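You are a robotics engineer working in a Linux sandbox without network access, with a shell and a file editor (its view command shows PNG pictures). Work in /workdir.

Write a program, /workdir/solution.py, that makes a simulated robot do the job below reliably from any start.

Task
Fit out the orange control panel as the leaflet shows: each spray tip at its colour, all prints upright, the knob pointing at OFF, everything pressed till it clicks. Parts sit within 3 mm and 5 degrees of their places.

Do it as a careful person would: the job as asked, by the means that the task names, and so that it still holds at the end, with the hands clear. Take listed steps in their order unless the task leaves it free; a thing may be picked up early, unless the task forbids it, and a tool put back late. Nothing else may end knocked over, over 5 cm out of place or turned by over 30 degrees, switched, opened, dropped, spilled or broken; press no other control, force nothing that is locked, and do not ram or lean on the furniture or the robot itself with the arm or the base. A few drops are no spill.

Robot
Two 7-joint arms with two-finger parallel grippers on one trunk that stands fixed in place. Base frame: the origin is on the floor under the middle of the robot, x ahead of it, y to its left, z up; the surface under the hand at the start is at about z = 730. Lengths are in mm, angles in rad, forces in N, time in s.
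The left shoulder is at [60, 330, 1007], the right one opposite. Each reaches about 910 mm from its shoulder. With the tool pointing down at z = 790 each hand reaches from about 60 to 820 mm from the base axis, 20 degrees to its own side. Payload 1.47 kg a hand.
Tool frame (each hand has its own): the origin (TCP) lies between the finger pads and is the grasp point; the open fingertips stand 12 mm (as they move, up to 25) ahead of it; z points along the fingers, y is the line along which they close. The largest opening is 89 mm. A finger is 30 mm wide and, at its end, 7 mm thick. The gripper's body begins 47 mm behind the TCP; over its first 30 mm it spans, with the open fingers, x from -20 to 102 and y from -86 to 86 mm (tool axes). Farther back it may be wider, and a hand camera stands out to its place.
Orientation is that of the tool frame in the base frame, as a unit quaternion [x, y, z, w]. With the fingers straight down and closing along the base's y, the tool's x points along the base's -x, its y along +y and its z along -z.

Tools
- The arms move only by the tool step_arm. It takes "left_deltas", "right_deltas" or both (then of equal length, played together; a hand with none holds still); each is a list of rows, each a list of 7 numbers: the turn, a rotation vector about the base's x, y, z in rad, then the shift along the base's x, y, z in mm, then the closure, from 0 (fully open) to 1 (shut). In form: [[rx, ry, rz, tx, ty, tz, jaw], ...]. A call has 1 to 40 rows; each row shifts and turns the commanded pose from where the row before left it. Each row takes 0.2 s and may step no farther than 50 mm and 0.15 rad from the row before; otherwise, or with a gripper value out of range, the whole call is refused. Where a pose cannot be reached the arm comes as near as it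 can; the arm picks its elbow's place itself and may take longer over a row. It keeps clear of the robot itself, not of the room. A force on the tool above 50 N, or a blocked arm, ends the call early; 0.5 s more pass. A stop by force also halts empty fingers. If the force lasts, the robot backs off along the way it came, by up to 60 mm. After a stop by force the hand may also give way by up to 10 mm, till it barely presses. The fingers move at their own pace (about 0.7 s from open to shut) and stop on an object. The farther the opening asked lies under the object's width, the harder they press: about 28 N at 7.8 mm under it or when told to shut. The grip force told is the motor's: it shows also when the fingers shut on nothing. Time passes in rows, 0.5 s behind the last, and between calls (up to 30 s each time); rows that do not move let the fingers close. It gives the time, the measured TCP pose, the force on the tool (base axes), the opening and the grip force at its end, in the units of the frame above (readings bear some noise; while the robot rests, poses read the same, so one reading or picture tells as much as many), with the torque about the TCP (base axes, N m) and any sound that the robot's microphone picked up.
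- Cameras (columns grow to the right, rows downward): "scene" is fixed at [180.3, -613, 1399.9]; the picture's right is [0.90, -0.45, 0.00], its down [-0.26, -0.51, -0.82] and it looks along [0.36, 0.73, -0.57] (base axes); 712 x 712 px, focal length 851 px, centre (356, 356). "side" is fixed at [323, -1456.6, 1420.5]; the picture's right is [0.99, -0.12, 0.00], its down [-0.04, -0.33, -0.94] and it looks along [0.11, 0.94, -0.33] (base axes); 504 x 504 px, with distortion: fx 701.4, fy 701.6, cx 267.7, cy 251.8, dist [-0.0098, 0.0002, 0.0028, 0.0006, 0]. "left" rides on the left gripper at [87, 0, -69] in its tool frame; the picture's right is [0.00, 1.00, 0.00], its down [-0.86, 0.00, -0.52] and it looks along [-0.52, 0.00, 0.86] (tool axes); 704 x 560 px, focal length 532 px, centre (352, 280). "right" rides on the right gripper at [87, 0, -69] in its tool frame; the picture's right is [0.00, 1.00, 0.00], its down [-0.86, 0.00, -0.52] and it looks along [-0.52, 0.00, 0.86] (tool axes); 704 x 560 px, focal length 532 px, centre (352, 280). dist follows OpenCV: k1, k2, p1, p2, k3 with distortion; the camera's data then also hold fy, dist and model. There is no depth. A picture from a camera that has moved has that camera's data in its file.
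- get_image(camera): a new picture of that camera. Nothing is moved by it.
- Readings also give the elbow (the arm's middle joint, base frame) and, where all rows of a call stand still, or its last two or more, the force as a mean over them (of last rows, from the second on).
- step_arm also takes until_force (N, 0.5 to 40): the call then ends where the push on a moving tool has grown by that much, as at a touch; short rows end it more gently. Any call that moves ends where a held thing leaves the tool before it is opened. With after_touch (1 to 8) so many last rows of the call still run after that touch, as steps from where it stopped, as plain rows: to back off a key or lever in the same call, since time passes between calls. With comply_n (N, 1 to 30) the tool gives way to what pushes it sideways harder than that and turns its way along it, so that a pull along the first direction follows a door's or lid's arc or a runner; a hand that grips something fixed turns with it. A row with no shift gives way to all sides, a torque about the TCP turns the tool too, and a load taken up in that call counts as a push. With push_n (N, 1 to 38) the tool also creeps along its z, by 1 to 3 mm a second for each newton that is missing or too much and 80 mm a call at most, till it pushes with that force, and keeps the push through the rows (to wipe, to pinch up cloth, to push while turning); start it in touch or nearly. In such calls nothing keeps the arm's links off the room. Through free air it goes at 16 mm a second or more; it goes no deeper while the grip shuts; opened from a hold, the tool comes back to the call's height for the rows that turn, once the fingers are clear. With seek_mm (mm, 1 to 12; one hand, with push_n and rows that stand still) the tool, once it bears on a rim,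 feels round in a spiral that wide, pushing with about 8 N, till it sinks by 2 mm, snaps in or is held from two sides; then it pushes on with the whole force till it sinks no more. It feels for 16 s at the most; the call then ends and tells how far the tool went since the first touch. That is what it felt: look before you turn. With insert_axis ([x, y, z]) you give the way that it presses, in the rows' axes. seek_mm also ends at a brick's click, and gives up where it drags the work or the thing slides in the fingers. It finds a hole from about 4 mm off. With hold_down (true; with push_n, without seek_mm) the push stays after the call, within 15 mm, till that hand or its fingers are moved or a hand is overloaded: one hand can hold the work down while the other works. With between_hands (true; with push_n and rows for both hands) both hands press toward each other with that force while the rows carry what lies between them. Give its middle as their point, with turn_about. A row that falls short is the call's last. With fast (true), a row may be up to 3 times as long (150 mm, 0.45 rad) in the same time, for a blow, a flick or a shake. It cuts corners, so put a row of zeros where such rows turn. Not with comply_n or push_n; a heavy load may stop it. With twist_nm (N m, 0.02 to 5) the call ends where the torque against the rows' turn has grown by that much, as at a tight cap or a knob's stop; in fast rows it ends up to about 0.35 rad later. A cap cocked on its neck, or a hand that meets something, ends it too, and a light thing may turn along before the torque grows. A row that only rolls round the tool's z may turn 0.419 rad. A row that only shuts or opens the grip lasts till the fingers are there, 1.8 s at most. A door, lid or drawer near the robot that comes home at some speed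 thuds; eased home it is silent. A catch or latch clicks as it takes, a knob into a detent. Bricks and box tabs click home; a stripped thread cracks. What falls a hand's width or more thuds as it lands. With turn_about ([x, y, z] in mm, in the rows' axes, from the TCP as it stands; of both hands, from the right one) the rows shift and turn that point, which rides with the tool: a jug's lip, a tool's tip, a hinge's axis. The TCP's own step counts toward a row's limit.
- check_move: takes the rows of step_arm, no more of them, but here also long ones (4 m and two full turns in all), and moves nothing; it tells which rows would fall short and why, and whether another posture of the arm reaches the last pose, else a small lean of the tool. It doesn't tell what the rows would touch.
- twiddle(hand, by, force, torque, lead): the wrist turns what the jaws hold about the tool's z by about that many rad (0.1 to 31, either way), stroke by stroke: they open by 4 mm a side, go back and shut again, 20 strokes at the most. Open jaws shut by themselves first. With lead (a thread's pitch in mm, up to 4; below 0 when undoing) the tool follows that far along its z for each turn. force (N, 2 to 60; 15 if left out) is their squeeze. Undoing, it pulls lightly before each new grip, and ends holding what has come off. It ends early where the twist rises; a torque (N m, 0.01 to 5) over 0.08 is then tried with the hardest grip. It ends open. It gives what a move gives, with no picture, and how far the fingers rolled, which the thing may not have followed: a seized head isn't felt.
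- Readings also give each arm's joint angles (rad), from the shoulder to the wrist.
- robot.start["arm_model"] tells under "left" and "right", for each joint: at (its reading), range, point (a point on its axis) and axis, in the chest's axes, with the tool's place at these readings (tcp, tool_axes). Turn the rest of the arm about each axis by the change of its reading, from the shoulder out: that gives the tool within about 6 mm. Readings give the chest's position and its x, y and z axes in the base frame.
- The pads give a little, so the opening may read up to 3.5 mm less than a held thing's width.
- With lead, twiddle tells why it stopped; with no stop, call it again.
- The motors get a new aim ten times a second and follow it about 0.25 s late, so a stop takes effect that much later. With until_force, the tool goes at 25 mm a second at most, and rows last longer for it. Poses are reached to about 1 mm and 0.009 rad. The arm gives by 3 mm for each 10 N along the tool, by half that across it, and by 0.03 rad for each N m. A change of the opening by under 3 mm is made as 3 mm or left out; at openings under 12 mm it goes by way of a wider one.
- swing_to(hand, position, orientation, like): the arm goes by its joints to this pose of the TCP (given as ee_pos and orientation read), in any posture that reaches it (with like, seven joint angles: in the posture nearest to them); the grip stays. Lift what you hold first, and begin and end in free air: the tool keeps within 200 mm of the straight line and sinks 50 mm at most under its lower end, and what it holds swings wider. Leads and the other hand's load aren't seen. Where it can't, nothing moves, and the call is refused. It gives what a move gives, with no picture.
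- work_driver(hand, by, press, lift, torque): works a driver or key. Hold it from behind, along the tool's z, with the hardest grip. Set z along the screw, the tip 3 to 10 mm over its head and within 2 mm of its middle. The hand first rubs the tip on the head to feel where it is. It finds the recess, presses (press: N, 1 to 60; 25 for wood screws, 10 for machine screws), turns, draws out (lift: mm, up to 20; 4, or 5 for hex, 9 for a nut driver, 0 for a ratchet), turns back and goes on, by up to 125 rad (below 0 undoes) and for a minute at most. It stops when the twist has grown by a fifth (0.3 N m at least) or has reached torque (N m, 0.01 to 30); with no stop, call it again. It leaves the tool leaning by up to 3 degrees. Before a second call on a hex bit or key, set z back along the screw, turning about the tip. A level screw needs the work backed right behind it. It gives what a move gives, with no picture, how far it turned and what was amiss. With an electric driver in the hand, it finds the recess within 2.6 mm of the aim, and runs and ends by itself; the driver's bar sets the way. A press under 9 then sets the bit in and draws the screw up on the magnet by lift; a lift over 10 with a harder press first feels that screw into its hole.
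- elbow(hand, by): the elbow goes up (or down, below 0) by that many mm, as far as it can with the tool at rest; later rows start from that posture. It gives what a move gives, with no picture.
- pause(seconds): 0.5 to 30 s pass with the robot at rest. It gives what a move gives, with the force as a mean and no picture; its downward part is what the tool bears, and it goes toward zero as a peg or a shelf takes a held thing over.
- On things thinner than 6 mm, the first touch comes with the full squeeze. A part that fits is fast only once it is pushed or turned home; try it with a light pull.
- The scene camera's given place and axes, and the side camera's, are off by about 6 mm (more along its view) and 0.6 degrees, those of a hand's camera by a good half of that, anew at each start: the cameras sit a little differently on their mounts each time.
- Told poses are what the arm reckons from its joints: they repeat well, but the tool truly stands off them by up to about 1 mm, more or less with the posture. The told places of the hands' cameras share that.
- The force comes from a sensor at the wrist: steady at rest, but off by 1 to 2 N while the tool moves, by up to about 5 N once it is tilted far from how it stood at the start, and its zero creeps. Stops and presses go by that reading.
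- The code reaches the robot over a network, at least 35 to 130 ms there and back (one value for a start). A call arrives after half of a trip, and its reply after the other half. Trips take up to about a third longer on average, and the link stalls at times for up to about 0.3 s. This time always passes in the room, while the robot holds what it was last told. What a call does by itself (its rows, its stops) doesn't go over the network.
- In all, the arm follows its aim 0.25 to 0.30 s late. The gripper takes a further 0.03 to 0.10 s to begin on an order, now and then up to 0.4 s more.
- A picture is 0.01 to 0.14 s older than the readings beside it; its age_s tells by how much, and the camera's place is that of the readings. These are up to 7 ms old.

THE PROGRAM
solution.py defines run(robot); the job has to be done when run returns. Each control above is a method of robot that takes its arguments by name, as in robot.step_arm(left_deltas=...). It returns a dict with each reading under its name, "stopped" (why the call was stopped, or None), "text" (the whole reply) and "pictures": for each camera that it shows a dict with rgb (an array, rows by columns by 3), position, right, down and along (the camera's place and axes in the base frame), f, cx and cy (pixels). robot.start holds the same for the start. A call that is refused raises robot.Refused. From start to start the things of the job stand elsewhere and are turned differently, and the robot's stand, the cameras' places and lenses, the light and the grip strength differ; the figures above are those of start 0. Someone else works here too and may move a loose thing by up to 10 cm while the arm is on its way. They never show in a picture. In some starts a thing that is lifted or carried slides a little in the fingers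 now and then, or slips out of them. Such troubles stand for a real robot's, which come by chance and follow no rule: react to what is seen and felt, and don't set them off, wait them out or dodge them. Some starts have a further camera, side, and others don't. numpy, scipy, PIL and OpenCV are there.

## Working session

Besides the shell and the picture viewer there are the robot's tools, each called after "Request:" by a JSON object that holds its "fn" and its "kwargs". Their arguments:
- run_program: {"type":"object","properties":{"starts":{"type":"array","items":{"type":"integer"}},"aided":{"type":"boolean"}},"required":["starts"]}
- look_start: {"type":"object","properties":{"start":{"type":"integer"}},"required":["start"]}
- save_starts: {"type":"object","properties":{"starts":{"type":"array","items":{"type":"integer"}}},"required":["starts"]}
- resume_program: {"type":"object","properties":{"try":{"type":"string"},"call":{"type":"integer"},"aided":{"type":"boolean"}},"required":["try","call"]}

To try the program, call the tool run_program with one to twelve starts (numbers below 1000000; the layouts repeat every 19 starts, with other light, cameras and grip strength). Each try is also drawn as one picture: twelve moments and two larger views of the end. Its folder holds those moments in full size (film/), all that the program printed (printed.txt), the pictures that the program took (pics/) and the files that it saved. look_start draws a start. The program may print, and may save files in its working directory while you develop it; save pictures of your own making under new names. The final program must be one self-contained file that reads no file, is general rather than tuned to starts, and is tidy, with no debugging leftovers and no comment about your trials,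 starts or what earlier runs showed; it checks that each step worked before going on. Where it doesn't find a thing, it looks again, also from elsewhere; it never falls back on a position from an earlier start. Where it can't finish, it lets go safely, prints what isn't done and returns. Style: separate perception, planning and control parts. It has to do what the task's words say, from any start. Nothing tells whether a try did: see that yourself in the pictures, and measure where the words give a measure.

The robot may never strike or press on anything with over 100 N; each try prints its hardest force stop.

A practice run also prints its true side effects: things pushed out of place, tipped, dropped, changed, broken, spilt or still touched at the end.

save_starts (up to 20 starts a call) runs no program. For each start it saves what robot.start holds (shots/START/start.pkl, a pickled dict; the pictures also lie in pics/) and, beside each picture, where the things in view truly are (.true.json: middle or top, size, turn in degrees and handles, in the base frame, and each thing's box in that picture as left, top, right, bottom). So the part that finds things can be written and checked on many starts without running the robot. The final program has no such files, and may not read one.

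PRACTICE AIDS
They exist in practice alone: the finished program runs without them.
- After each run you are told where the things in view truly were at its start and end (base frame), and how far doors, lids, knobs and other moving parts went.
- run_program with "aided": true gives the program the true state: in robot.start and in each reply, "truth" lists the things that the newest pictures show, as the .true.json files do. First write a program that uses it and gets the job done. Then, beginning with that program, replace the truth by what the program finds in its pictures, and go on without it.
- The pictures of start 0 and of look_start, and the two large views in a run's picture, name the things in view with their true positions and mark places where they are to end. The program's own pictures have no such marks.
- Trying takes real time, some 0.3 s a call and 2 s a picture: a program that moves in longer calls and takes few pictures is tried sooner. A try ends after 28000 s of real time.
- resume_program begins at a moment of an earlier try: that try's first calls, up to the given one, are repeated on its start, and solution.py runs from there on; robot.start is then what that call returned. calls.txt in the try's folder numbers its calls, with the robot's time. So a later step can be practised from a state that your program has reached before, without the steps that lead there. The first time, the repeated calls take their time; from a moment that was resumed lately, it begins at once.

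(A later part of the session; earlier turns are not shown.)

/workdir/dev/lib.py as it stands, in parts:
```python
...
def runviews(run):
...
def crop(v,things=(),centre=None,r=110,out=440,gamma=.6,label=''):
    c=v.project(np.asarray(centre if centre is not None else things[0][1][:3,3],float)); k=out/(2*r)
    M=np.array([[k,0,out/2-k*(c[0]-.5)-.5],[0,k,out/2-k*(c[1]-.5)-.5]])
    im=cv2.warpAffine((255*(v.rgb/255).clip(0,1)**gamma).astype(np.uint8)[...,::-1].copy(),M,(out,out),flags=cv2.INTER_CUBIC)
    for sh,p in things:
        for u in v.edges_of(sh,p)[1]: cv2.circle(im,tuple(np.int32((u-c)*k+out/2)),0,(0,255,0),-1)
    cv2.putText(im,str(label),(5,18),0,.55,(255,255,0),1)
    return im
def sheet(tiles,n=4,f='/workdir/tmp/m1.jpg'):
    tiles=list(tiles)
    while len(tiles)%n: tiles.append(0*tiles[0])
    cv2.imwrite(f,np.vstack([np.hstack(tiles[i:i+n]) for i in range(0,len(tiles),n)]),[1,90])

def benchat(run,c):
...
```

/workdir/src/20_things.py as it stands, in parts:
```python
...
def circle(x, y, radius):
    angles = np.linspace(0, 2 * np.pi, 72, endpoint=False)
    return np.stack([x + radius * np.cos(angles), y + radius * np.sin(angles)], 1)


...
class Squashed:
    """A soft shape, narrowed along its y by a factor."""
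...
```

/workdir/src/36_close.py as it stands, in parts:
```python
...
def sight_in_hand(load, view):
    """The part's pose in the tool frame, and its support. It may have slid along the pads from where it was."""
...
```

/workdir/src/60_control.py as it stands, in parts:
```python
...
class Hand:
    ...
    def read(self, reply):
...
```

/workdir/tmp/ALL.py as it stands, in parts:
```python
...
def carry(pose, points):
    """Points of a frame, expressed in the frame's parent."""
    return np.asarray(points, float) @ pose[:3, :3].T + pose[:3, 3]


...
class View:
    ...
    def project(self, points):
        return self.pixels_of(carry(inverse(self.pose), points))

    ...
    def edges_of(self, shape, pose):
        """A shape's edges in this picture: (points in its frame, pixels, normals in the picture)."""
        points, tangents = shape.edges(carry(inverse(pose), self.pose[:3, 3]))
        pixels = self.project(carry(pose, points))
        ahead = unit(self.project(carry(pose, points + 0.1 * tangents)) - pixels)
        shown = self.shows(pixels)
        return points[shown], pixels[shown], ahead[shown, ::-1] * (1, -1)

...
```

Request:
{"fn": "run_program", "kwargs": {"starts": [1,2,3,4]}}

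```text
start 1: the program ran to its end; ended at 4238 s after 2372 calls; force stops 0; side effects: none; picture: runs/020_start1/film.png
truly, at the start (base frame, mm): control panel middle [601.0, 176.0, 753.0], turned -97.0 degrees; grommet middle [631.0, 401.0, 737.0], turned -16.0 degrees; red spray tip middle [629.0, -35.0, 750.0], turned -90.0 degrees; grommet middle [802.0, 393.0, 737.0], turned 55.0 degrees; yellow spray tip middle [315.0, 46.0, 741.0], turned -83.0 degrees; grommet middle [457.0, 457.0, 737.0], turned -33.0 degrees; green spray tip middle [673.0, -35.0, 750.0], turned -90.0 degrees; grommet middle [422.0, 402.0, 737.0], turned -82.0 degrees; white spray tip middle [408.0, -35.0, 741.0], turned -135.0 degrees; grommet middle [694.0, 443.0, 737.0], turned -144.0 degrees; black spray tip middle [521.0, 1.0, 741.0], turned 173.0 degrees; pressure gauge middle [450.0, 151.0, 743.0], turned 135.0 degrees; hour meter middle [443.0, 320.0, 742.0], turned 140.0 degrees; blue indicator middle [627.0, 447.0, 741.0], turned 179.0 degrees; rocker unit middle [577.0, 408.0, 744.0], turned -52.0 degrees; soap knob middle [405.0, 241.0, 739.0], turned -117.0 degrees
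truly, at the end (base frame, mm): control panel middle [601.0, 175.0, 753.0], turned -98.0 degrees; grommet middle [648.0, 221.0, 765.0], turned 113.0 degrees; red spray tip middle [629.0, -35.0, 750.0], turned -90.0 degrees; yellow spray tip middle [315.0, 46.0, 741.0], turned -83.0 degrees; grommet middle [634.0, 118.0, 765.0], turned -58.0 degrees; green spray tip middle [673.0, -35.0, 750.0], turned -90.0 degrees; grommet middle [655.0, 273.0, 765.0], turned 103.0 degrees; white spray tip middle [408.0, -35.0, 741.0], turned -135.0 degrees; grommet middle [641.0, 169.0, 765.0], turned -29.0 degrees; black spray tip middle [521.0, 1.0, 741.0], turned 173.0 degrees; pressure gauge middle [579.0, 280.0, 771.0], turned -93.0 degrees; hour meter middle [572.0, 215.0, 761.0], turned -98.0 degrees; blue indicator middle [627.0, 447.0, 741.0], turned 179.0 degrees; rocker unit middle [577.0, 408.0, 744.0], turned -52.0 degrees; soap knob middle [405.0, 241.0, 739.0], turned -117.0 degrees; new piston middle [545.0, -215.0, 752.0], turned -90.0 degrees
Setback: the gauge doesn't go home.
Setback: the gauge isn't where it was.
Setback: no part can be brought to the gauge at (-102, -34) on the panel.
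Setback: no part can be brought to the gauge at (-102, -34) on the panel.
Setback: no part can be brought to the gauge at (-102, -34) on the panel.
Setback: the gauge isn't where it was.
Setback: no part can be brought to the gauge at (-102, -34) on the panel.
Setback: no part can be brought to the gauge at (-102, -34) on the panel.
Setback: the right arm can't swing there: it found no way there; nothing moved.
Setback: the gauge isn't where it was.
Setback: the gauge isn't where it was.
Setback: no part can be brought to the gauge at (-102, -34) on the panel.
Setback: no part can be brought to the gauge at (-102, -34) on the panel.
Setback: no part can be brought to the gauge at (-102, -34) on the panel.
Setback: no part can be brought to the gauge at (-102, -34) on the panel.
Setback: the gauge isn't where it was.
Not done: the gauge at (-102, -34) on the panel; the rocker at (58, -34) on the panel; the indicator at (16, -34) on the panel; the knob at (110, -34) on the panel; the red tip at (-104, 40) on the panel; the yellow tip at (-52, 40) on the panel; the green tip at (0, 40) on the panel; the white tip at (52, 40) on the panel; the black tip at (104, 40) on the panel.

start 2: the program ran to its end; ended at 1770 s after 938 calls; force stops 0; side effects: none; picture: runs/020_start2/film.png
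truly, at the start (base frame, mm): control panel middle [682.0, 100.0, 753.0], turned 84.0 degrees; grommet middle [705.0, 376.0, 737.0], turned -121.0 degrees; red spray tip middle [741.0, -131.0, 741.0], turned -146.0 degrees; grommet middle [328.0, 234.0, 737.0], turned 133.0 degrees; yellow spray tip middle [486.0, -27.0, 741.0], turned -179.0 degrees; grommet middle [792.0, 430.0, 737.0], turned 32.0 degrees; green spray tip middle [814.0, -126.0, 741.0], turned 29.0 degrees; grommet middle [523.0, 366.0, 737.0], turned 118.0 degrees; white spray tip middle [591.0, -85.0, 750.0], turned -90.0 degrees; grommet middle [588.0, 311.0, 737.0], turned 14.0 degrees; black spray tip middle [635.0, -85.0, 750.0], turned -90.0 degrees; pressure gauge middle [540.0, 118.0, 743.0], turned -103.0 degrees; hour meter middle [423.0, -47.0, 742.0], turned 8.0 degrees; blue indicator middle [547.0, 218.0, 741.0], turned 170.0 degrees; rocker unit middle [449.0, 165.0, 744.0], turned -64.0 degrees; soap knob middle [487.0, 35.0, 739.0], turned 18.0 degrees
truly, at the end (base frame, mm): control panel middle [686.0, 96.0, 753.0], turned 82.0 degrees; grommet middle [653.0, 153.0, 765.0], turned -36.0 degrees; red spray tip middle [633.0, -2.0, 772.0], turned -131.0 degrees; grommet middle [646.0, 101.0, 765.0], turned 140.0 degrees; yellow spray tip middle [640.0, 50.0, 772.0], turned 142.0 degrees; grommet middle [660.0, 204.0, 765.0], turned 87.0 degrees; green spray tip middle [646.0, 101.0, 772.0], turned 172.0 degrees; grommet middle [640.0, 50.0, 765.0], turned -84.0 degrees; white spray tip middle [653.0, 153.0, 772.0], turned -8.0 degrees; grommet middle [633.0, -2.0, 765.0], turned 48.0 degrees; black spray tip middle [660.0, 204.0, 772.0], turned -84.0 degrees; pressure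 gauge middle [706.0, -10.0, 762.0], turned 81.0 degrees; hour meter middle [715.0, 56.0, 761.0], turned 82.0 degrees; blue indicator middle [722.0, 107.0, 766.0], turned -70.0 degrees; rocker unit middle [728.0, 149.0, 763.0], turned 83.0 degrees; soap knob middle [734.0, 201.0, 774.0], turned 82.0 degrees
Setback: the right hand met something on its way down.
The panel is fitted out.

start 3: the program ran to its end; ended at 1451 s after 841 calls; force stops 2, the hardest at 50 N; side effects: none; picture: runs/020_start3/film.png
truly, at the start (base frame, mm): control panel middle [615.0, 102.0, 753.0], turned -88.0 degrees; grommet middle [727.0, 199.0, 737.0], turned 136.0 degrees; red spray tip middle [629.0, -85.0, 750.0], turned -90.0 degrees; grommet middle [384.0, -23.0, 737.0], turned 97.0 degrees; yellow spray tip middle [324.0, 59.0, 741.0], turned -132.0 degrees; grommet middle [729.0, 21.0, 737.0], turned -124.0 degrees; green spray tip middle [750.0, -119.0, 741.0], turned 69.0 degrees; grommet middle [533.0, 409.0, 737.0], turned 50.0 degrees; white spray tip middle [541.0, -85.0, 750.0], turned -90.0 degrees; grommet middle [495.0, 80.0, 737.0], turned -60.0 degrees; black spray tip middle [487.0, -124.0, 741.0], turned 111.0 degrees; pressure gauge middle [469.0, 17.0, 743.0], turned 7.0 degrees; hour meter middle [483.0, 249.0, 742.0], turned -27.0 degrees; blue indicator middle [384.0, 316.0, 741.0], turned -136.0 degrees; rocker unit middle [595.0, 305.0, 744.0], turned -87.0 degrees; soap knob middle [480.0, 183.0, 739.0], turned 97.0 degrees
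truly, at the end (base frame, mm): control panel middle [622.0, 99.0, 753.0], turned -87.0 degrees; grommet middle [662.0, 101.0, 765.0], turned -38.0 degrees; red spray tip middle [657.0, 204.0, 772.0], turned -117.0 degrees; grommet middle [657.0, 204.0, 765.0], turned -103.0 degrees; yellow spray tip middle [659.0, 153.0, 772.0], turned -162.0 degrees; grommet middle [664.0, 49.0, 765.0], turned -47.0 degrees; green spray tip middle [662.0, 101.0, 772.0], turned -178.0 degrees; grommet middle [667.0, -3.0, 765.0], turned -154.0 degrees; white spray tip middle [664.0, 49.0, 772.0], turned 78.0 degrees; grommet middle [659.0, 153.0, 765.0], turned -139.0 degrees; black spray tip middle [667.0, -3.0, 772.0], turned -179.0 degrees; pressure gauge middle [583.0, 199.0, 762.0], turned -87.0 degrees; hour meter middle [586.0, 133.0, 761.0], turned -87.0 degrees; blue indicator middle [589.0, 81.0, 766.0], turned 38.0 degrees; rocker unit middle [591.0, 39.0, 763.0], turned -87.0 degrees; soap knob middle [593.0, -13.0, 774.0], turned -87.0 degrees
The panel is fitted out.

start 4: the program ran to its end; ended at 2688 s after 1594 calls; force stops 1, the hardest at 50 N; side effects: none; picture: runs/020_start4/film.png
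truly, at the start (base frame, mm): control panel middle [670.0, 165.0, 753.0], turned -90.0 degrees; grommet middle [363.0, 358.0, 737.0], turned 42.0 degrees; red spray tip middle [679.0, -35.0, 750.0], turned -90.0 degrees; grommet middle [469.0, 127.0, 737.0], turned 46.0 degrees; yellow spray tip middle [547.0, 28.0, 741.0], turned 90.0 degrees; grommet middle [695.0, 394.0, 737.0], turned 38.0 degrees; green spray tip middle [771.0, 122.0, 741.0], turned 165.0 degrees; grommet middle [780.0, 289.0, 737.0], turned -113.0 degrees; white spray tip middle [491.0, -117.0, 741.0], turned 171.0 degrees; grommet middle [605.0, 442.0, 737.0], turned 129.0 degrees; black spray tip middle [635.0, -35.0, 750.0], turned -90.0 degrees; pressure gauge middle [447.0, 278.0, 743.0], turned -86.0 degrees; hour meter middle [535.0, 114.0, 742.0], turned -46.0 degrees; blue indicator middle [518.0, 303.0, 741.0], turned 113.0 degrees; rocker unit middle [781.0, 228.0, 744.0], turned 143.0 degrees; soap knob middle [437.0, 54.0, 739.0], turned 46.0 degrees
truly, at the end (base frame, mm): control panel middle [665.0, 169.0, 753.0], turned -91.0 degrees; grommet middle [705.0, 169.0, 765.0], turned -152.0 degrees; red spray tip middle [679.0, -35.0, 750.0], turned -90.0 degrees; grommet middle [706.0, 273.0, 765.0], turned 138.0 degrees; yellow spray tip middle [547.0, 28.0, 741.0], turned 90.0 degrees; grommet middle [706.0, 221.0, 765.0], turned 64.0 degrees; green spray tip middle [771.0, 122.0, 741.0], turned 165.0 degrees; grommet middle [704.0, 117.0, 765.0], turned 156.0 degrees; white spray tip middle [491.0, -117.0, 741.0], turned 171.0 degrees; grommet middle [703.0, 67.0, 770.0], turned -48.0 degrees; black spray tip middle [635.0, -35.0, 750.0], turned -90.0 degrees; pressure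 gauge middle [447.0, 278.0, 743.0], turned -86.0 degrees; hour meter middle [535.0, 114.0, 742.0], turned -46.0 degrees; blue indicator middle [518.0, 303.0, 741.0], turned 113.0 degrees; rocker unit middle [775.0, 163.0, 744.0], turned 147.0 degrees; soap knob middle [437.0, 54.0, 739.0], turned 46.0 degrees
Setback: the grommet doesn't go home.
Setback: no part can be brought to the grommet at (104, 40) on the panel.
Setback: no part can be brought to the grommet at (104, 40) on the panel.
Setback: no part can be brought to the grommet at (104, 40) on the panel.
Setback: no part can be brought to the grommet at (104, 40) on the panel.
Setback: no part can be brought to the grommet at (104, 40) on the panel.
Setback: no part can be brought to the grommet at (104, 40) on the panel.
Setback: no part can be brought to the grommet at (104, 40) on the panel.
Setback: no part can be brought to the grommet at (104, 40) on the panel.
Setback: no part can be brought to the grommet at (104, 40) on the panel.
Setback: no part can be brought to the grommet at (104, 40) on the panel.
Setback: no part can be brought to the grommet at (104, 40) on the panel.
Setback: no part can be brought to the grommet at (104, 40) on the panel.
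Setback: no part can be brought to the grommet at (104, 40) on the panel.
Setback: no part can be brought to the grommet at (104, 40) on the panel.
Setback: no part can be brought to the grommet at (104, 40) on the panel.
Not done: the grommet at (104, 40) on the panel; the meter at (-36, -34) on the panel; the gauge at (-102, -34) on the panel; the rocker at (58, -34) on the panel; the indicator at (16, -34) on the panel; the knob at (110, -34) on the panel; the red tip at (-104, 40) on the panel; the yellow tip at (-52, 40) on the panel; the green tip at (0, 40) on the panel; the white tip at (52, 40) on the panel; the black tip at (104, 40) on the panel.
```

```bash
cd /workdir; for s in 1 4; do echo "--- $s"; n=$(grep -n SETBACK runs/020_start$s/notes.txt | head -1 | cut -d: -f1); sed -n "$((n-22)),$((n+3))p" runs/020_start$s/notes.txt | cut -c1-150; done; echo; grep -n -B4 -A2 "STOPPED.*force\|STOPPED.*50\| met " runs/020_start[234]/notes.txt | cut -c12-210
```

```text
--- 1
354 HEARD snap
354    27 [0.4 0.1 -0.2|-0.1 -0.8 0.1] [-7.4 2.0 26.3]
355 == gauge [449.5 151.6 746.5] [('left', 0, (1.2))]
359 seen 0.80 [-0.6 -1.1 -0.4|1.2 0.2 139.4]
360 == gauge [448.9 150.5 746.1] [('left', 0, (1.2))]
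364 seen 0.79 [1.4 0.7 -0.7|-0.4 -0.1 0.1]
367 seen 0.64 [-0.1 0.3 -0.1|1.4 -0.6 -0.1]
373 grip 49.70 48.80 27.30 [0.2 0.1 0.6] [0.1 -0.5 -0.1|0.2 0.2 0.0]
377 in hand 0.40 [-0.4 -0.1 0.3|0.2 -2.6 0.2] 49.70
377 panel 0.69 [1.8 -0.7 0.0|-0.0 0.0 -0.0]
380 in hand 0.40 [-0.0 -0.1 0.0|0.0 -0.2 0.1] 49.70
380 panel 0.56 [0.1 0.2 0.1|0.0 0.0 0.0]
383 in hand 0.41 [-0.1 0.2 0.1|0.1 -0.0 -0.0] 49.70
383 panel 0.56 [-0.6 0.1 0.7|-0.0 0.1 -0.3]
390 hover [0.2 -0.1 17.5|0.2 0.0 0.2]
391 touch [0.6 0.6 13.2|0.2 0.0 0.2] [0.1 -0.2 0.5] True
392 push [0.9 0.5 13.1|0.2 0.0 0.2] [0.2 -0.3 1.3]
398 top [0.6 0.7 17.2|-0.1 -0.1 -0.1] [-0.1 0.2 0.9]
399    7 [0.6 -0.6 14.9|0.1 -0.4 0.1] [0.0 0.5 3.4]
400    18 [0.3 2.3 12.6|0.3 -1.1 0.4] [-1.9 3.2 12.9]
401    27 [0.2 2.4 12.3|0.3 -1.8 0.4] [-5.7 4.1 25.9]
402    36 [0.2 2.2 11.9|0.4 -2.3 0.4] [-9.1 4.6 36.0]
403 SETBACK the gauge doesn't go home
453 slab 0.67 [601.4 175.1 763.6] -97.32
533 stock [('knob', 0.64, [405.0, 241.0, 739.0]), ('red tip', 0.64, [629.0, -35.0, 750.0]), ('yellow tip', 0.54, [315.0, 46.0, 741.0]), ('rocker', 0.5
533 == gauge [541.7 -153.5 749.0] [('left', 0, (1.2))]
--- 4
249    7 [0.9 -0.2 0.4|0.2 0.1 0.0] [-1.5 1.4 5.0]
250    18 [0.7 -0.1 0.2|0.1 -0.5 0.0] [-3.1 2.2 14.0]
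251 HEARD snap
251    27 [0.6 0.1 -0.8|-0.1 -0.7 0.0] [-5.7 2.7 24.0]
252 == grommet [604.1 441.2 736.7] [('left', -12, (1.6))]
256 seen 0.71 [1.4 0.2 -0.1|0.1 -0.0 0.0]
259 seen 0.71 [-0.2 0.4 -0.0|0.1 0.0 0.0]
265 grip 19.50 26 10.90 [-0.5 0.0 -0.3] [0.2 0.0 -0.1|-0.0 0.4 -0.1]
269 in hand 0.48 [-0.8 -0.0 0.2|-0.0 -0.2 0.0] 19.50
269 panel 0.84 [-0.8 -0.1 -0.3|0.0 0.0 0.1]
272 in hand 0.56 [-3.7 0.1 3.8|-0.1 -2.3 -0.0] 19.50
272 panel 0.66 [1.0 -0.2 0.1|-0.0 0.0 -0.2]
275 in hand 0.53 [0.2 0.1 -0.2|0.0 -0.1 0.0] 26.00
275 panel 0.59 [-0.2 -0.0 0.2|-0.0 0.0 0.2]
278 hover [0.1 0.3 8.2|-0.4 -0.1 0.1]
279 touch [-0.4 0.4 3.0|-0.4 0.0 0.1] [0.4 0.6 0.6] True
280 push [0.5 0.3 2.9|-0.4 -0.1 0.1] [0.2 0.8 1.0]
287 top [0.3 -0.4 5.1|0.2 -0.2 0.0] [0.5 0.7 1.2]
288    7 [0.8 -1.0 4.5|0.1 -0.5 0.1] [0.3 0.2 4.3]
289    18 [0.7 -1.1 4.3|-0.2 -1.0 0.2] [-0.4 -0.0 12.6]
290    27 [0.7 -1.5 3.8|-0.3 -1.6 0.2] [-1.9 -0.0 22.4]
291    36 [0.6 -1.6 3.6|-0.3 -2.1 0.1] [-3.5 0.3 32.5]
292 SETBACK the grommet doesn't go home
341 slab 0.77 [665.1 169.5 764.2] -90.98
421 stock [('gauge', 0.84, [447.0, 278.0, 743.0]), ('meter', 0.66, [535.0, 115.0, 743.0]), ('black tip', 0.64, [635.0, -35.0, 750.0]), ('knob', 0.59, 
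421 SETBACK no part can be brought to the grommet at (104, 40) on the panel

art2/notes.txt-269-788    18 [0.1 0.2 -0.0|-0.4 -0.2 -0.1] [-3.4 1.0 13.0]
art2/notes.txt-270-789 == red tip [742.1 -131.4 741.4] [('right', 110, (1.6)), ('right', -35, (2.2))]
art2/notes.txt-271-794 seen 0.53 [-0.1 0.6 -0.0|-0.0 0.0 0.0]
art2/notes.txt-272-797 seen 0.61 [0.2 -0.2 -0.1|-0.0 0.1 0.1]
art2/notes.txt:273:801 met [0.5 -1.4 4.7|-0.3 -0.2 -0.2] [-0.8 -1.2 1.0]
art2/notes.txt:274:801 SETBACK the right hand met something on its way down
art2/notes.txt-275-849 slab 0.57 [686.5 95.5 763.8] 82.81
art2/notes.txt-276-862 stock [('red tip', 0.5, [742.0, -131.0, 741.0])] []

art3/notes.txt-55-214 top [0.2 -0.2 1.3|0.1 -0.0 -0.0] [0.1 -0.3 0.6]
art3/notes.txt-56-215    7 [1.2 -0.5 1.3|0.0 -0.2 -0.0] [-1.4 0.3 5.6]
art3/notes.txt-57-216    18 [1.0 -0.3 1.0|-0.2 -0.6 -0.0] [-3.2 0.7 14.4]
art3/notes.txt-58-217 HEARD snap
art3/notes.txt:59:217 STOPPED stopped in row 3 (left hand): the force on the tool passed its limit at 50 N (the readings are from after the stop); the commanded pose is now the measured one
art3/notes.txt-60-217    27 [0.8 -0.4 0.4|-0.2 -0.4 -0.0] [-5.3 1.4 21.5]
art3/notes.txt-61-218 == grommet [729.8 20.7 736.3] [('left', 12, (1.4))]

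art3/notes.txt-73-261 top [0.1 -0.1 1.3|-0.3 0.1 -0.3] [0.1 -0.5 0.8]
art3/notes.txt-74-262    7 [0.7 -0.4 1.1|-0.3 -0.2 -0.3] [-1.4 0.3 5.7]
art3/notes.txt-75-263    18 [0.7 -0.4 0.9|-0.5 -0.3 -0.4] [-3.8 1.3 14.6]
art3/notes.txt-76-264 HEARD snap
art3/notes.txt:77:264 STOPPED stopped in row 3 (left hand): the force on the tool passed its limit at 50 N (the readings are from after the stop); the commanded pose is now the measured one
art3/notes.txt-78-264    27 [1.4 -0.5 0.4|-0.5 -0.5 -0.4] [-5.4 2.0 21.6]
art3/notes.txt-79-265 == grommet [532.9 409.0 737.2] [('left', -12, (1.7))]

art4/notes.txt-55-201 top [0.7 -0.4 0.7|0.1 0.1 -0.3] [-0.2 0.7 0.4]
art4/notes.txt-56-202    7 [1.0 -0.6 0.6|0.0 -0.2 -0.3] [-1.2 1.1 5.0]
art4/notes.txt-57-203    18 [1.1 -0.5 0.4|-0.3 -0.7 -0.3] [-2.9 1.3 14.0]
art4/notes.txt-58-204 HEARD snap
art4/notes.txt:59:204 STOPPED stopped in row 3 (left hand): the force on the tool passed its limit at 50 N (the readings are from after the stop); the commanded pose is now the measured one
art4/notes.txt-60-204    27 [1.4 -0.3 -0.5|-0.2 -0.6 -0.3] [-4.8 1.9 21.4]
art4/notes.txt-61-205 == grommet [779.0 289.1 737.2] [('left', 12, (1.5))]
```

```bash
cd /workdir; cat >> dev/lib.py <<'EOF'
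def dots(im,v,shape,pose,cc,r,col=(0,255,0)):
    out=im.shape[0]
    for u in v.edges_of(shape,pose)[1]: cv2.circle(im,tuple(np.int32((u-cc)*out/(2*r)+out/2)),1,col,-1)
def inhand(get,c,r=130,out=480,pose=None):
    v=get(c); L=get.loads[c]; k=L.kind
    if pose is None: pose=sight_in_hand(L,v)[0]
    p=v.tool@pose; im=crop(v,[],p[:3,3],r=r,out=out,label=c); sh=Squashed(k.shape,(v.opening+.3)/k.shape.head.width[0]) if k.is_soft else k.shape
    dots(im,v,sh,p,v.project(p[:3,3]),r); return im
EOF
cat > tmp/d12.py <<'EOF'
exec(open('dev/lib.py').read())
T=[]
get=runviews('020_start1'); T+=[inhand(get,c,170) for c in (377,383)]
b,_=benchat('020_start1',360); c=[c for c in get.calls if c>403][0]; T.append(crop(get(c),[],carry(b.panel,(-102,-34,0)),r=90,out=480,label=c))
c=[c for c in get.calls if c>403][1]; T.append(crop(get(c),[],carry(b.panel,(-102,-34,0)),r=90,out=480,label=c))
get=runviews('020_start4'); T+=[inhand(get,c) for c in (269,272,275)]
b,_=benchat('020_start4',252); c=[c for c in get.calls if c>292][1]; T.append(crop(get(c),[],carry(b.panel,(104,40,0)),r=60,out=480,label=c))
sheet(T,4)
EOF
python3 tmp/d12.py
```

```text
(no output)
```

View /workdir/tmp/m1.jpg

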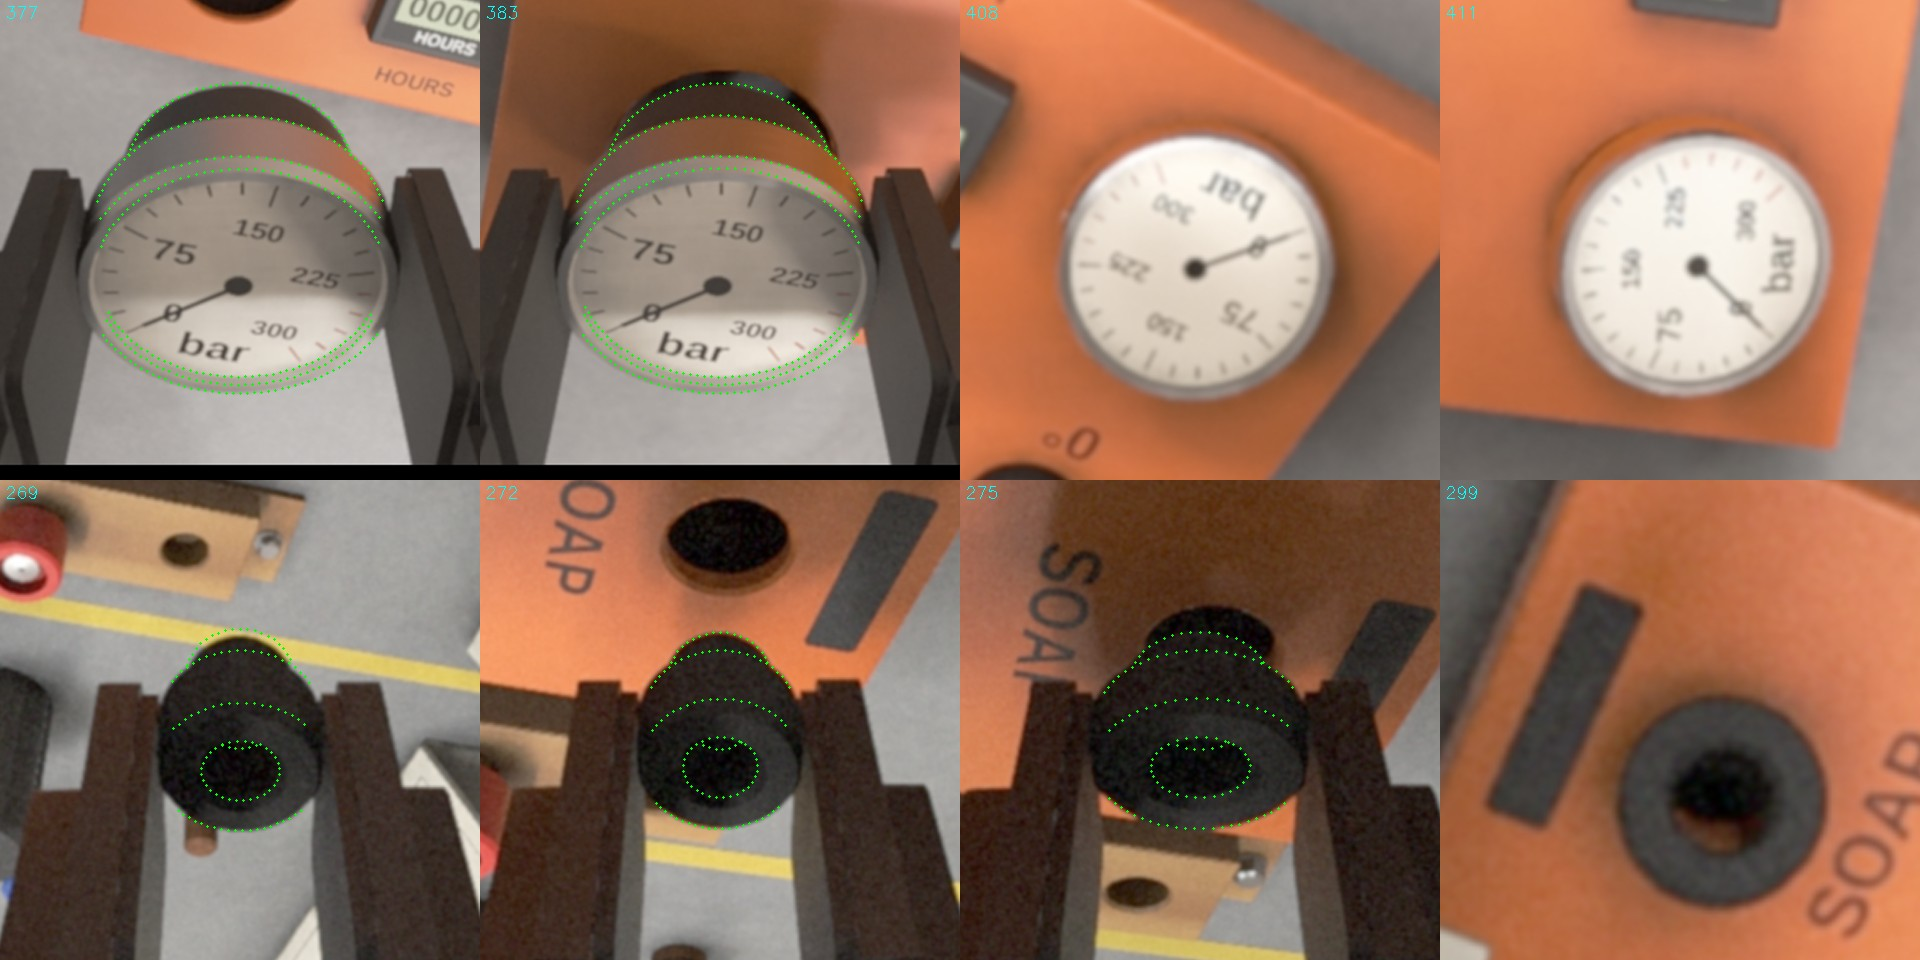

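```bash
cd /workdir && ls && wc -l src/*.py dev/*.py && cat build.sh && cat src/10_geometry.py src/20_things.py
```

```text
__pycache__
build.sh
dev
pics
runs
shots
solution.py
src
start0
tmp
    92 src/10_geometry.py
   277 src/20_things.py
   197 src/30_views.py
    25 src/32_calib.py
    34 src/33_mosaic.py
   201 src/34_search.py
    83 src/35_prints.py
    97 src/36_close.py
    96 src/38_bench.py
   106 src/40_kinematics.py
   161 src/45_room.py
   241 src/47_grasps.py
   155 src/60_control.py
   100 src/70_scout.py
   283 src/80_job.py
    36 dev/base.py
    40 dev/collect.py
     3 dev/exp.py
    51 dev/kin0.py
    97 dev/lib.py
    57 dev/notes.py
    12 dev/t16.py
    24 dev/tools.py
  2468 total
cd /workdir; cat src/*.py dev/notes.py "$@" > solution.py; python3 -m py_compile solution.py
"""Fit out the orange control panel in the leaflet's order.

Sections: geometry, the things of the job, perception, planning, control, the job.
Lengths are in mm, angles in rad, forces in N. Poses are 4 x 4 matrices.
"""
import copy
import itertools
from dataclasses import dataclass, field, replace
from functools import cache, cached_property

import cv2
import numpy as np
from scipy import ndimage
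from scipy.optimize import least_squares, linear_sum_assignment
from scipy.spatial.transform import Rotation

# =============================================================================
# Geometry
# =============================================================================

UP = np.array([0.0, 0.0, 1.0])


def unit(v):
    v = np.asarray(v, float)
    return v / np.maximum(np.linalg.norm(v, axis=-1, keepdims=True), 1e-9)


def wrap(angle):
    return (angle + np.pi) % (2 * np.pi) - np.pi


def frame(rotation=np.eye(3), position=(0, 0, 0)):
    pose = np.eye(4)
    pose[:3, :3] = rotation
    pose[:3, 3] = position
    return pose


def shift(x=0.0, y=0.0, z=0.0):
    return frame(position=(x, y, z))


def turn(x=0.0, y=0.0, z=0.0):
    return frame(Rotation.from_rotvec([x, y, z]).as_matrix())


def inverse(pose):
    return frame(pose[:3, :3].T, -pose[:3, :3].T @ pose[:3, 3])


def carry(pose, points):
    """Points of a frame, expressed in the frame's parent."""
    return np.asarray(points, float) @ pose[:3, :3].T + pose[:3, 3]


def moved(pose, step):
    """The pose, shifted along its parent's axes."""
    return frame(pose[:3, :3], pose[:3, 3] + step)


def turn_between(start, end):
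    """Rotation vector, in the parent's axes, from one pose to another."""
    return Rotation.from_matrix(end[:3, :3] @ start[:3, :3].T).as_rotvec()


def swing_onto(a, b):
    """The least rotation that takes direction a to direction b."""
    a, b = unit(a), unit(b)
    axis = np.cross(a, b)
    return Rotation.from_rotvec(unit(axis) * np.arctan2(np.linalg.norm(axis), a @ b)).as_matrix()


def heading(pose, axis=0):
    return float(np.arctan2(pose[1, axis], pose[0, axis]))


def gap_xy(a, b):
    return float(np.linalg.norm(a[:2, 3] - b[:2, 3]))


TOOL_DOWN = turn(y=np.pi)
TABLE_Z = 730.0
CAMERA_MOUNT = frame(np.array([[0, 1, 0], [-0.8557, 0, -0.5175], [-0.5175, 0, 0.8557]]).T, (87, 0, -69))
FULL_OPENING = 88.8


def fingertip_reach(opening):
    """How far the fingertips stand ahead of the TCP; the linkage swings them forward as it shuts."""
    return float(np.sqrt(55.0 ** 2 - (opening / 2 - 8.6) ** 2) - 30.2)


# =============================================================================
# The things of the job
# =============================================================================

COLOURS = ("table", "black", "white", "steel", "red", "yellow", "green", "blue", "orange", "wood", "display", "any")


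def circle(x, y, radius):
    angles = np.linspace(0, 2 * np.pi, 72, endpoint=False)
    return np.stack([x + radius * np.cos(angles), y + radius * np.sin(angles)], 1)


def oblong(x, y, width, height):
    return np.array([(-1, -1), (1, -1), (1, 1), (-1, 1)]) * (width / 2, height / 2) + (x, y)


def along_polygon(corners, spacing):
    """Evenly spaced points on a closed polygon, with its direction at each."""
    sides = np.roll(corners, -1, 0) - corners
    ends = np.cumsum(np.linalg.norm(sides, axis=1))
    count = max(8, round(ends[-1] / spacing))
    places = (np.arange(count) + 0.5) * ends[-1] / count
    side = np.searchsorted(ends, places)
    directions = unit(sides[side])
    return corners[side] + sides[side] - directions * (ends[side] - places)[:, None], directions


@dataclass
class Tier:
    """A slice of a thing between two heights: a cylinder or tube of one width, or a box of two."""
    low: float
    high: float
    width: tuple
    colour: str
    bore: float = 0.0
    chamfer: float = 0.0
    is_dome: bool = False

    @property
    def is_round(self):
        return len(self.width) == 1

    def outline(self, inset=0.0):
        width = np.subtract(self.width, 2 * inset)
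        return circle(0, 0, width[0] / 2) if self.is_round else oblong(0, 0, *width)

    def rims(self):
        """Its level edges, each as (corners, height). A dome has none."""
        rims = [(self.outline(), self.low), (self.outline(), self.high - self.chamfer),
                (self.outline(self.chamfer), self.high)]
        rims += [(circle(0, 0, self.bore / 2), z) for z in (self.low, self.high) if self.bore]
        return [] if self.is_dome else rims

    def first_hit(self, eye, rays):
        """How far along each ray from the eye the tier is met; inf where it is missed."""
        def slab(axis, low, high):
            ends = (np.array([[low], [high]]) - eye[axis]) / (rays[:, axis] + 1e-12)
            return ends.min(0), ends.max(0)

        def tube(radius):
            a, b = (rays[:, :2] ** 2).sum(1) + 1e-12, rays[:, :2] @ eye[:2]
            square = b * b - a * (eye[:2] @ eye[:2] - radius ** 2)
            root = np.where(square > 0, np.sqrt(np.abs(square)), -np.inf)
            return (-b - root) / a, (-b + root) / a

        spans = [slab(2, self.low, self.high)]
        spans += [tube(self.width[0] / 2)] if self.is_round else [slab(i, -w / 2, w / 2) for i, w in enumerate(self.width)]
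        enter, leave = np.max([s[0] for s in spans], 0), np.min([s[1] for s in spans], 0)
        if self.bore:
            into, out = tube(self.bore / 2)
            enter = np.where((enter > into) & (enter < out), out, enter)
        return np.where((enter < leave) & (enter > 0), enter, np.inf)


class Shape:
    """Tiers stacked along z, with coloured patches on the last one's top. A print reads along x, upright along y."""

    def __init__(self, tiers, patches=(), spacing=1.2, relief=0.0):
        self.tiers, self.spacing, self.face = list(tiers), spacing, tiers[-1].high + relief
        self.low, self.high = min(t.low for t in tiers), max(t.high for t in tiers)
        self.middle = (self.low + self.high) / 2
        self.head = max(tiers, key=lambda tier: tier.width[0])
        self.radius = float(np.linalg.norm(self.head.width) / 2)
        self.paint = np.full((round(8 * self.radius) + 1,) * 2, COLOURS.index(tiers[-1].colour), np.uint8)
        for colour, corners in patches:
            cv2.fillPoly(self.paint, [np.int32(np.round((corners + self.radius) * 4))], COLOURS.index(colour))
        loops = [rim for tier in tiers for rim in tier.rims()]
        loops += [(corners, self.face) for _, corners in patches]
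        lines = [(*along_polygon(corners, spacing), z) for corners, z in loops]
        points = np.vstack([np.c_[xy, np.full(len(xy), z)] for xy, _, z in lines])
        tangents = np.vstack([np.c_[direction, np.zeros(len(direction))] for _, direction, _ in lines])
        once = np.unique(points.round(2), axis=0, return_index=True)[1]
        self.rim_points, self.rim_tangents = points[once], tangents[once]

    def cast(self, eye, rays):
        """For rays in the shape's frame: the distance to it, and the colour met (-1 for none)."""
        hits = np.array([tier.first_hit(eye, rays) for tier in self.tiers])
        distance = hits.min(0)
        met = np.isfinite(distance)
        colours = np.where(met, np.array([COLOURS.index(tier.colour) for tier in self.tiers])[hits.argmin(0)], -1)
        points = eye + rays * np.where(met, distance, 0)[:, None]
        on_top = met & (np.abs(points[:, 2] - self.tiers[-1].high) < 1e-4) & (hits.argmin(0) == len(hits) - 1)
        column, row = np.round((points[on_top, :2] + self.radius) * 4).astype(int).T
        colours[on_top] = self.paint[row, column]
        return distance, colours

    def edges(self, eye):
        """The edges that show from the eye, as (points, tangents) in the shape's frame."""
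        points, tangents = [self.rim_points], [self.rim_tangents]
        for tier in (tier for tier in self.tiers if not tier.is_dome):
            if tier.is_round:
                radius = tier.width[0] / 2
                spread_angle = np.arccos(min(1.0, radius / max(np.hypot(*eye[:2]), 1e-6)))
                angles = np.arctan2(eye[1], eye[0]) + np.array([-1, 1]) * spread_angle
                feet = radius * np.c_[np.cos(angles), np.sin(angles)]
            else:
                feet = tier.outline()
            heights = np.arange(tier.low + self.spacing, tier.high - self.spacing / 2, self.spacing)
            points.append(np.array([(*foot, z) for foot in feet for z in heights]).reshape(-1, 3))
            tangents.append(np.tile(UP, (len(points[-1]), 1)))
        points, tangents = np.vstack(points), np.vstack(tangents)
        rays = unit(points - eye)
        shown = self.cast(eye, rays)[0] > np.linalg.norm(points - eye, axis=1) - 1.0 - self.head.chamfer
        shown &= np.abs((rays * tangents).sum(1)) < 0.95
        return points[shown], tangents[shown]


class Squashed:
    """A soft shape, narrowed along its y by a factor."""

    def __init__(self, shape, factor):
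        self.shape, self.scale = shape, np.array([1, factor, 1])

    def edges(self, eye):
        points, tangents = self.shape.edges(eye / self.scale)
        return points * self.scale, unit(tangents * self.scale)


class Assembly:
    """Shapes that are fixed to one another, each with its pose in the common frame."""

    def __init__(self, pieces):
        self.pieces = pieces

    def edges(self, eye):
        edges = [(pose, *shape.edges(carry(inverse(pose), eye))) for shape, pose in self.pieces]
        points = np.vstack([carry(pose, points) for pose, points, _ in edges])
        tangents = np.vstack([tangents @ pose[:3, :3].T for pose, _, tangents in edges])
        shown = np.ones(len(points), bool)
        for shape, pose in self.pieces:
            distance = shape.cast(carry(inverse(pose), eye), unit(points - eye) @ pose[:3, :3])[0]
            shown &= distance > np.linalg.norm(points - eye, axis=1) - 1.0
        return points[shown], tangents[shown]


PANEL_HEIGHT = 34.0
TIP_HOLES = [(u, 40.0) for u in (-104.0, -52.0, 0.0, 52.0, 104.0)]
LABELS = [(u * 1.004, 62.2) for u, _ in TIP_HOLES]
SEATS = {"gauge": (-102.0, -34.0), "meter": (-36.0, -34.0), "indicator": (16.0, -34.0),
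         "rocker": (58.0, -34.0), "knob": (110.0, -34.0)}
HOLES = [circle(*hole, 9.25) for hole in TIP_HOLES] + [
    circle(*SEATS["gauge"], 21.3), oblong(*SEATS["meter"], 40.5, 20.5),
    circle(*SEATS["indicator"], 8.3), oblong(*SEATS["rocker"], 18.5, 26.5)]
PANEL = Shape([Tier(-PANEL_HEIGHT, 0, (290, 144), "orange")],
              [("any", hole) for hole in HOLES] + [("any", oblong(*label, 33.6, 8.6)) for label in LABELS], spacing=2)
SHAFT = Shape([Tier(0, 12, (6,), "steel")])
RACK_HOLES = [(u, 0.0) for u in (-88.0, -44.0, 0.0, 44.0, 88.0)]
RACK_HEIGHT, RACK_DEPTH = 16.0, 12.0
RACK = Shape([Tier(-RACK_HEIGHT, -12, (236, 34), "wood"), Tier(-12, 0, (212, 34), "wood")],
             [("any", circle(*hole, 7)) for hole in RACK_HOLES], spacing=2)
TIP_COLOURS = ("red", "yellow", "green", "white", "black")

LEAFLET_WIDTH, LEAFLET_HEIGHT, LEAFLET_LEAN = 420.0, 275.0, 0.52


@dataclass(eq=False)
class Kind:
    """A kind of part. Its origin lies on its axis, at the shoulder that comes to rest on the panel.

    `cue` is a patch of colour that gives it away: (colour, height on its axis, radius).
    `marks` tell which way up its print is: each a list of polygons, lighter than their ground unless `ink` is -1.
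    """
    name: str
    shape: Shape
    cue: tuple
    lies: bool = False
    is_soft: bool = False
    marks: tuple = ()
    ink: int = 1

    @property
    def has_print(self):
        return bool(self.marks)

    @property
    def entry(self):
        """How far the part slides into its hole, or onto its shaft."""
        return -self.shape.low or SHAFT.high

    @property
    def standing(self):
        return shift(z=-self.shape.low)

    @property
    def inverted(self):
        return shift(z=self.shape.high) @ turn(y=np.pi)

    @property
    def lying(self):
        """The ways to lie on a side."""
        widths = self.shape.head.width
        return [shift(z=widths[k % len(widths)] / 2) @ turn(y=np.pi / 2) @ turn(z=k * np.pi / 2)
                for k in range(1 if self.shape.head.is_round else 4)]

    @property
    def usual_rests(self):
        return self.lying if self.lies else [self.standing]

    @property
    def all_rests(self):
        return [self.standing, self.inverted, *self.lying]


def strokes(width, *lines):
    """Thin oblongs along lines, each a list of points."""
    oblongs = []
    for start, end in (np.array(pair, float) for line in lines for pair in itertools.pairwise(line)):
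        aside = unit(end - start)[::-1] * (width / 2, -width / 2)
        oblongs.append(np.array([start - aside, start + aside, end + aside, end - aside]))
    return oblongs


def letter_o(x, y, radius):
    return [*circle(x, y, radius)[::6], (x + radius, y)]


def letter_f(x, y):
    return [(x, y - 2.1), (x, y + 2), (x + 2.4, y + 2)], [(x, y), (x + 2.2, y)]


def dial():
    """The gauge's hub, its needle, which rests at the first tick, and its ticks."""
    ways = [np.array([np.cos(angle), np.sin(angle)]) for angle in np.radians(np.linspace(225, -45, 21))]
    ticks = [[(19.3 if k % 5 else 17.5) * way, 21.0 * way] for k, way in enumerate(ways)]
    return [circle(0, 0, 2.1), *strokes(0.9, [0 * ways[0], 17 * ways[0]]), *strokes(0.45, *ticks)]


DISPLAY = oblong(0, 2.5, 36.3, 11.3)
POINTER = np.array([(-3.9, 0), (3.9, 0), (0, 15.0)])
WORD_ON = strokes(0.7, letter_o(-2.7, 5.8, 2.2), [(1.2, 3.3), (1.2, 8.3), (4.8, 3.3), (4.8, 8.3)])
WORD_OFF = strokes(0.7, letter_o(-3.7, -6.9, 1.9), *letter_f(-0.3, -6.9), *letter_f(3.4, -6.9))

GROMMET = Kind("grommet", Shape([Tier(-7, 0, (18,), "black", 12.1), Tier(0, 7.6, (26,), "black", 12.1)]),
               ("black", 4, 13), is_soft=True)
GAUGE = Kind("gauge", Shape([Tier(-16, 0, (42,), "black"), Tier(0, 10.7, (48.8,), "steel", 44.6),
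                             Tier(0, 9.1, (44.6,), "white")]),
             ("white", 10, 23), marks=(dial(),), ink=-1)
METER = Kind("meter", Shape([Tier(-16, 0, (40, 20), "black"), Tier(0, 8.7, (45.8, 25.8), "black")],
                            [("display", DISPLAY)]),
             ("display", 9, 13), marks=([DISPLAY],))
ROCKER = Kind("rocker", Shape([Tier(-16, 0, (18, 26), "black"), Tier(0, 7.7, (23.8, 31.8), "black"),
                               Tier(7.7, 10.5, (16, 24), "red")]),
              ("red", 10, 11), marks=(WORD_ON, WORD_OFF))
INDICATOR = Kind("indicator", Shape([Tier(-12, 0, (15.8,), "black"), Tier(0, 8.5, (22,), "steel"),
                                     Tier(8.5, 11.5, (16.4,), "blue"), Tier(11.5, 14.5, (9,), "blue", is_dome=True)]),
                 ("blue", 10, 6), lies=True)
KNOB = Kind("knob", Shape([Tier(0, 18.1, (31.3,), "black")], [("white", POINTER)], relief=1.0),
            ("black", 12, 16), marks=([POINTER],))
TIP_STEM = [Tier(-17, -12.4, (11.8,), "steel"), Tier(-12.4, -9.1, (9.4,), "steel"), Tier(-9.1, 0, (11.8,), "steel")]
TIPS = {colour: Kind(f"{colour} tip",
                     Shape([*TIP_STEM, Tier(0, 15.9, (21.9,), colour, 14.6, chamfer=1), Tier(0, 10, (14.6,), colour)],
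                           [("steel", circle(0, 0, 4.7))], relief=1.8),
                     (colour, 8, 10), lies=True)
        for colour in TIP_COLOURS}
KINDS = [GROMMET, METER, GAUGE, ROCKER, INDICATOR, KNOB, *TIPS.values()]
```

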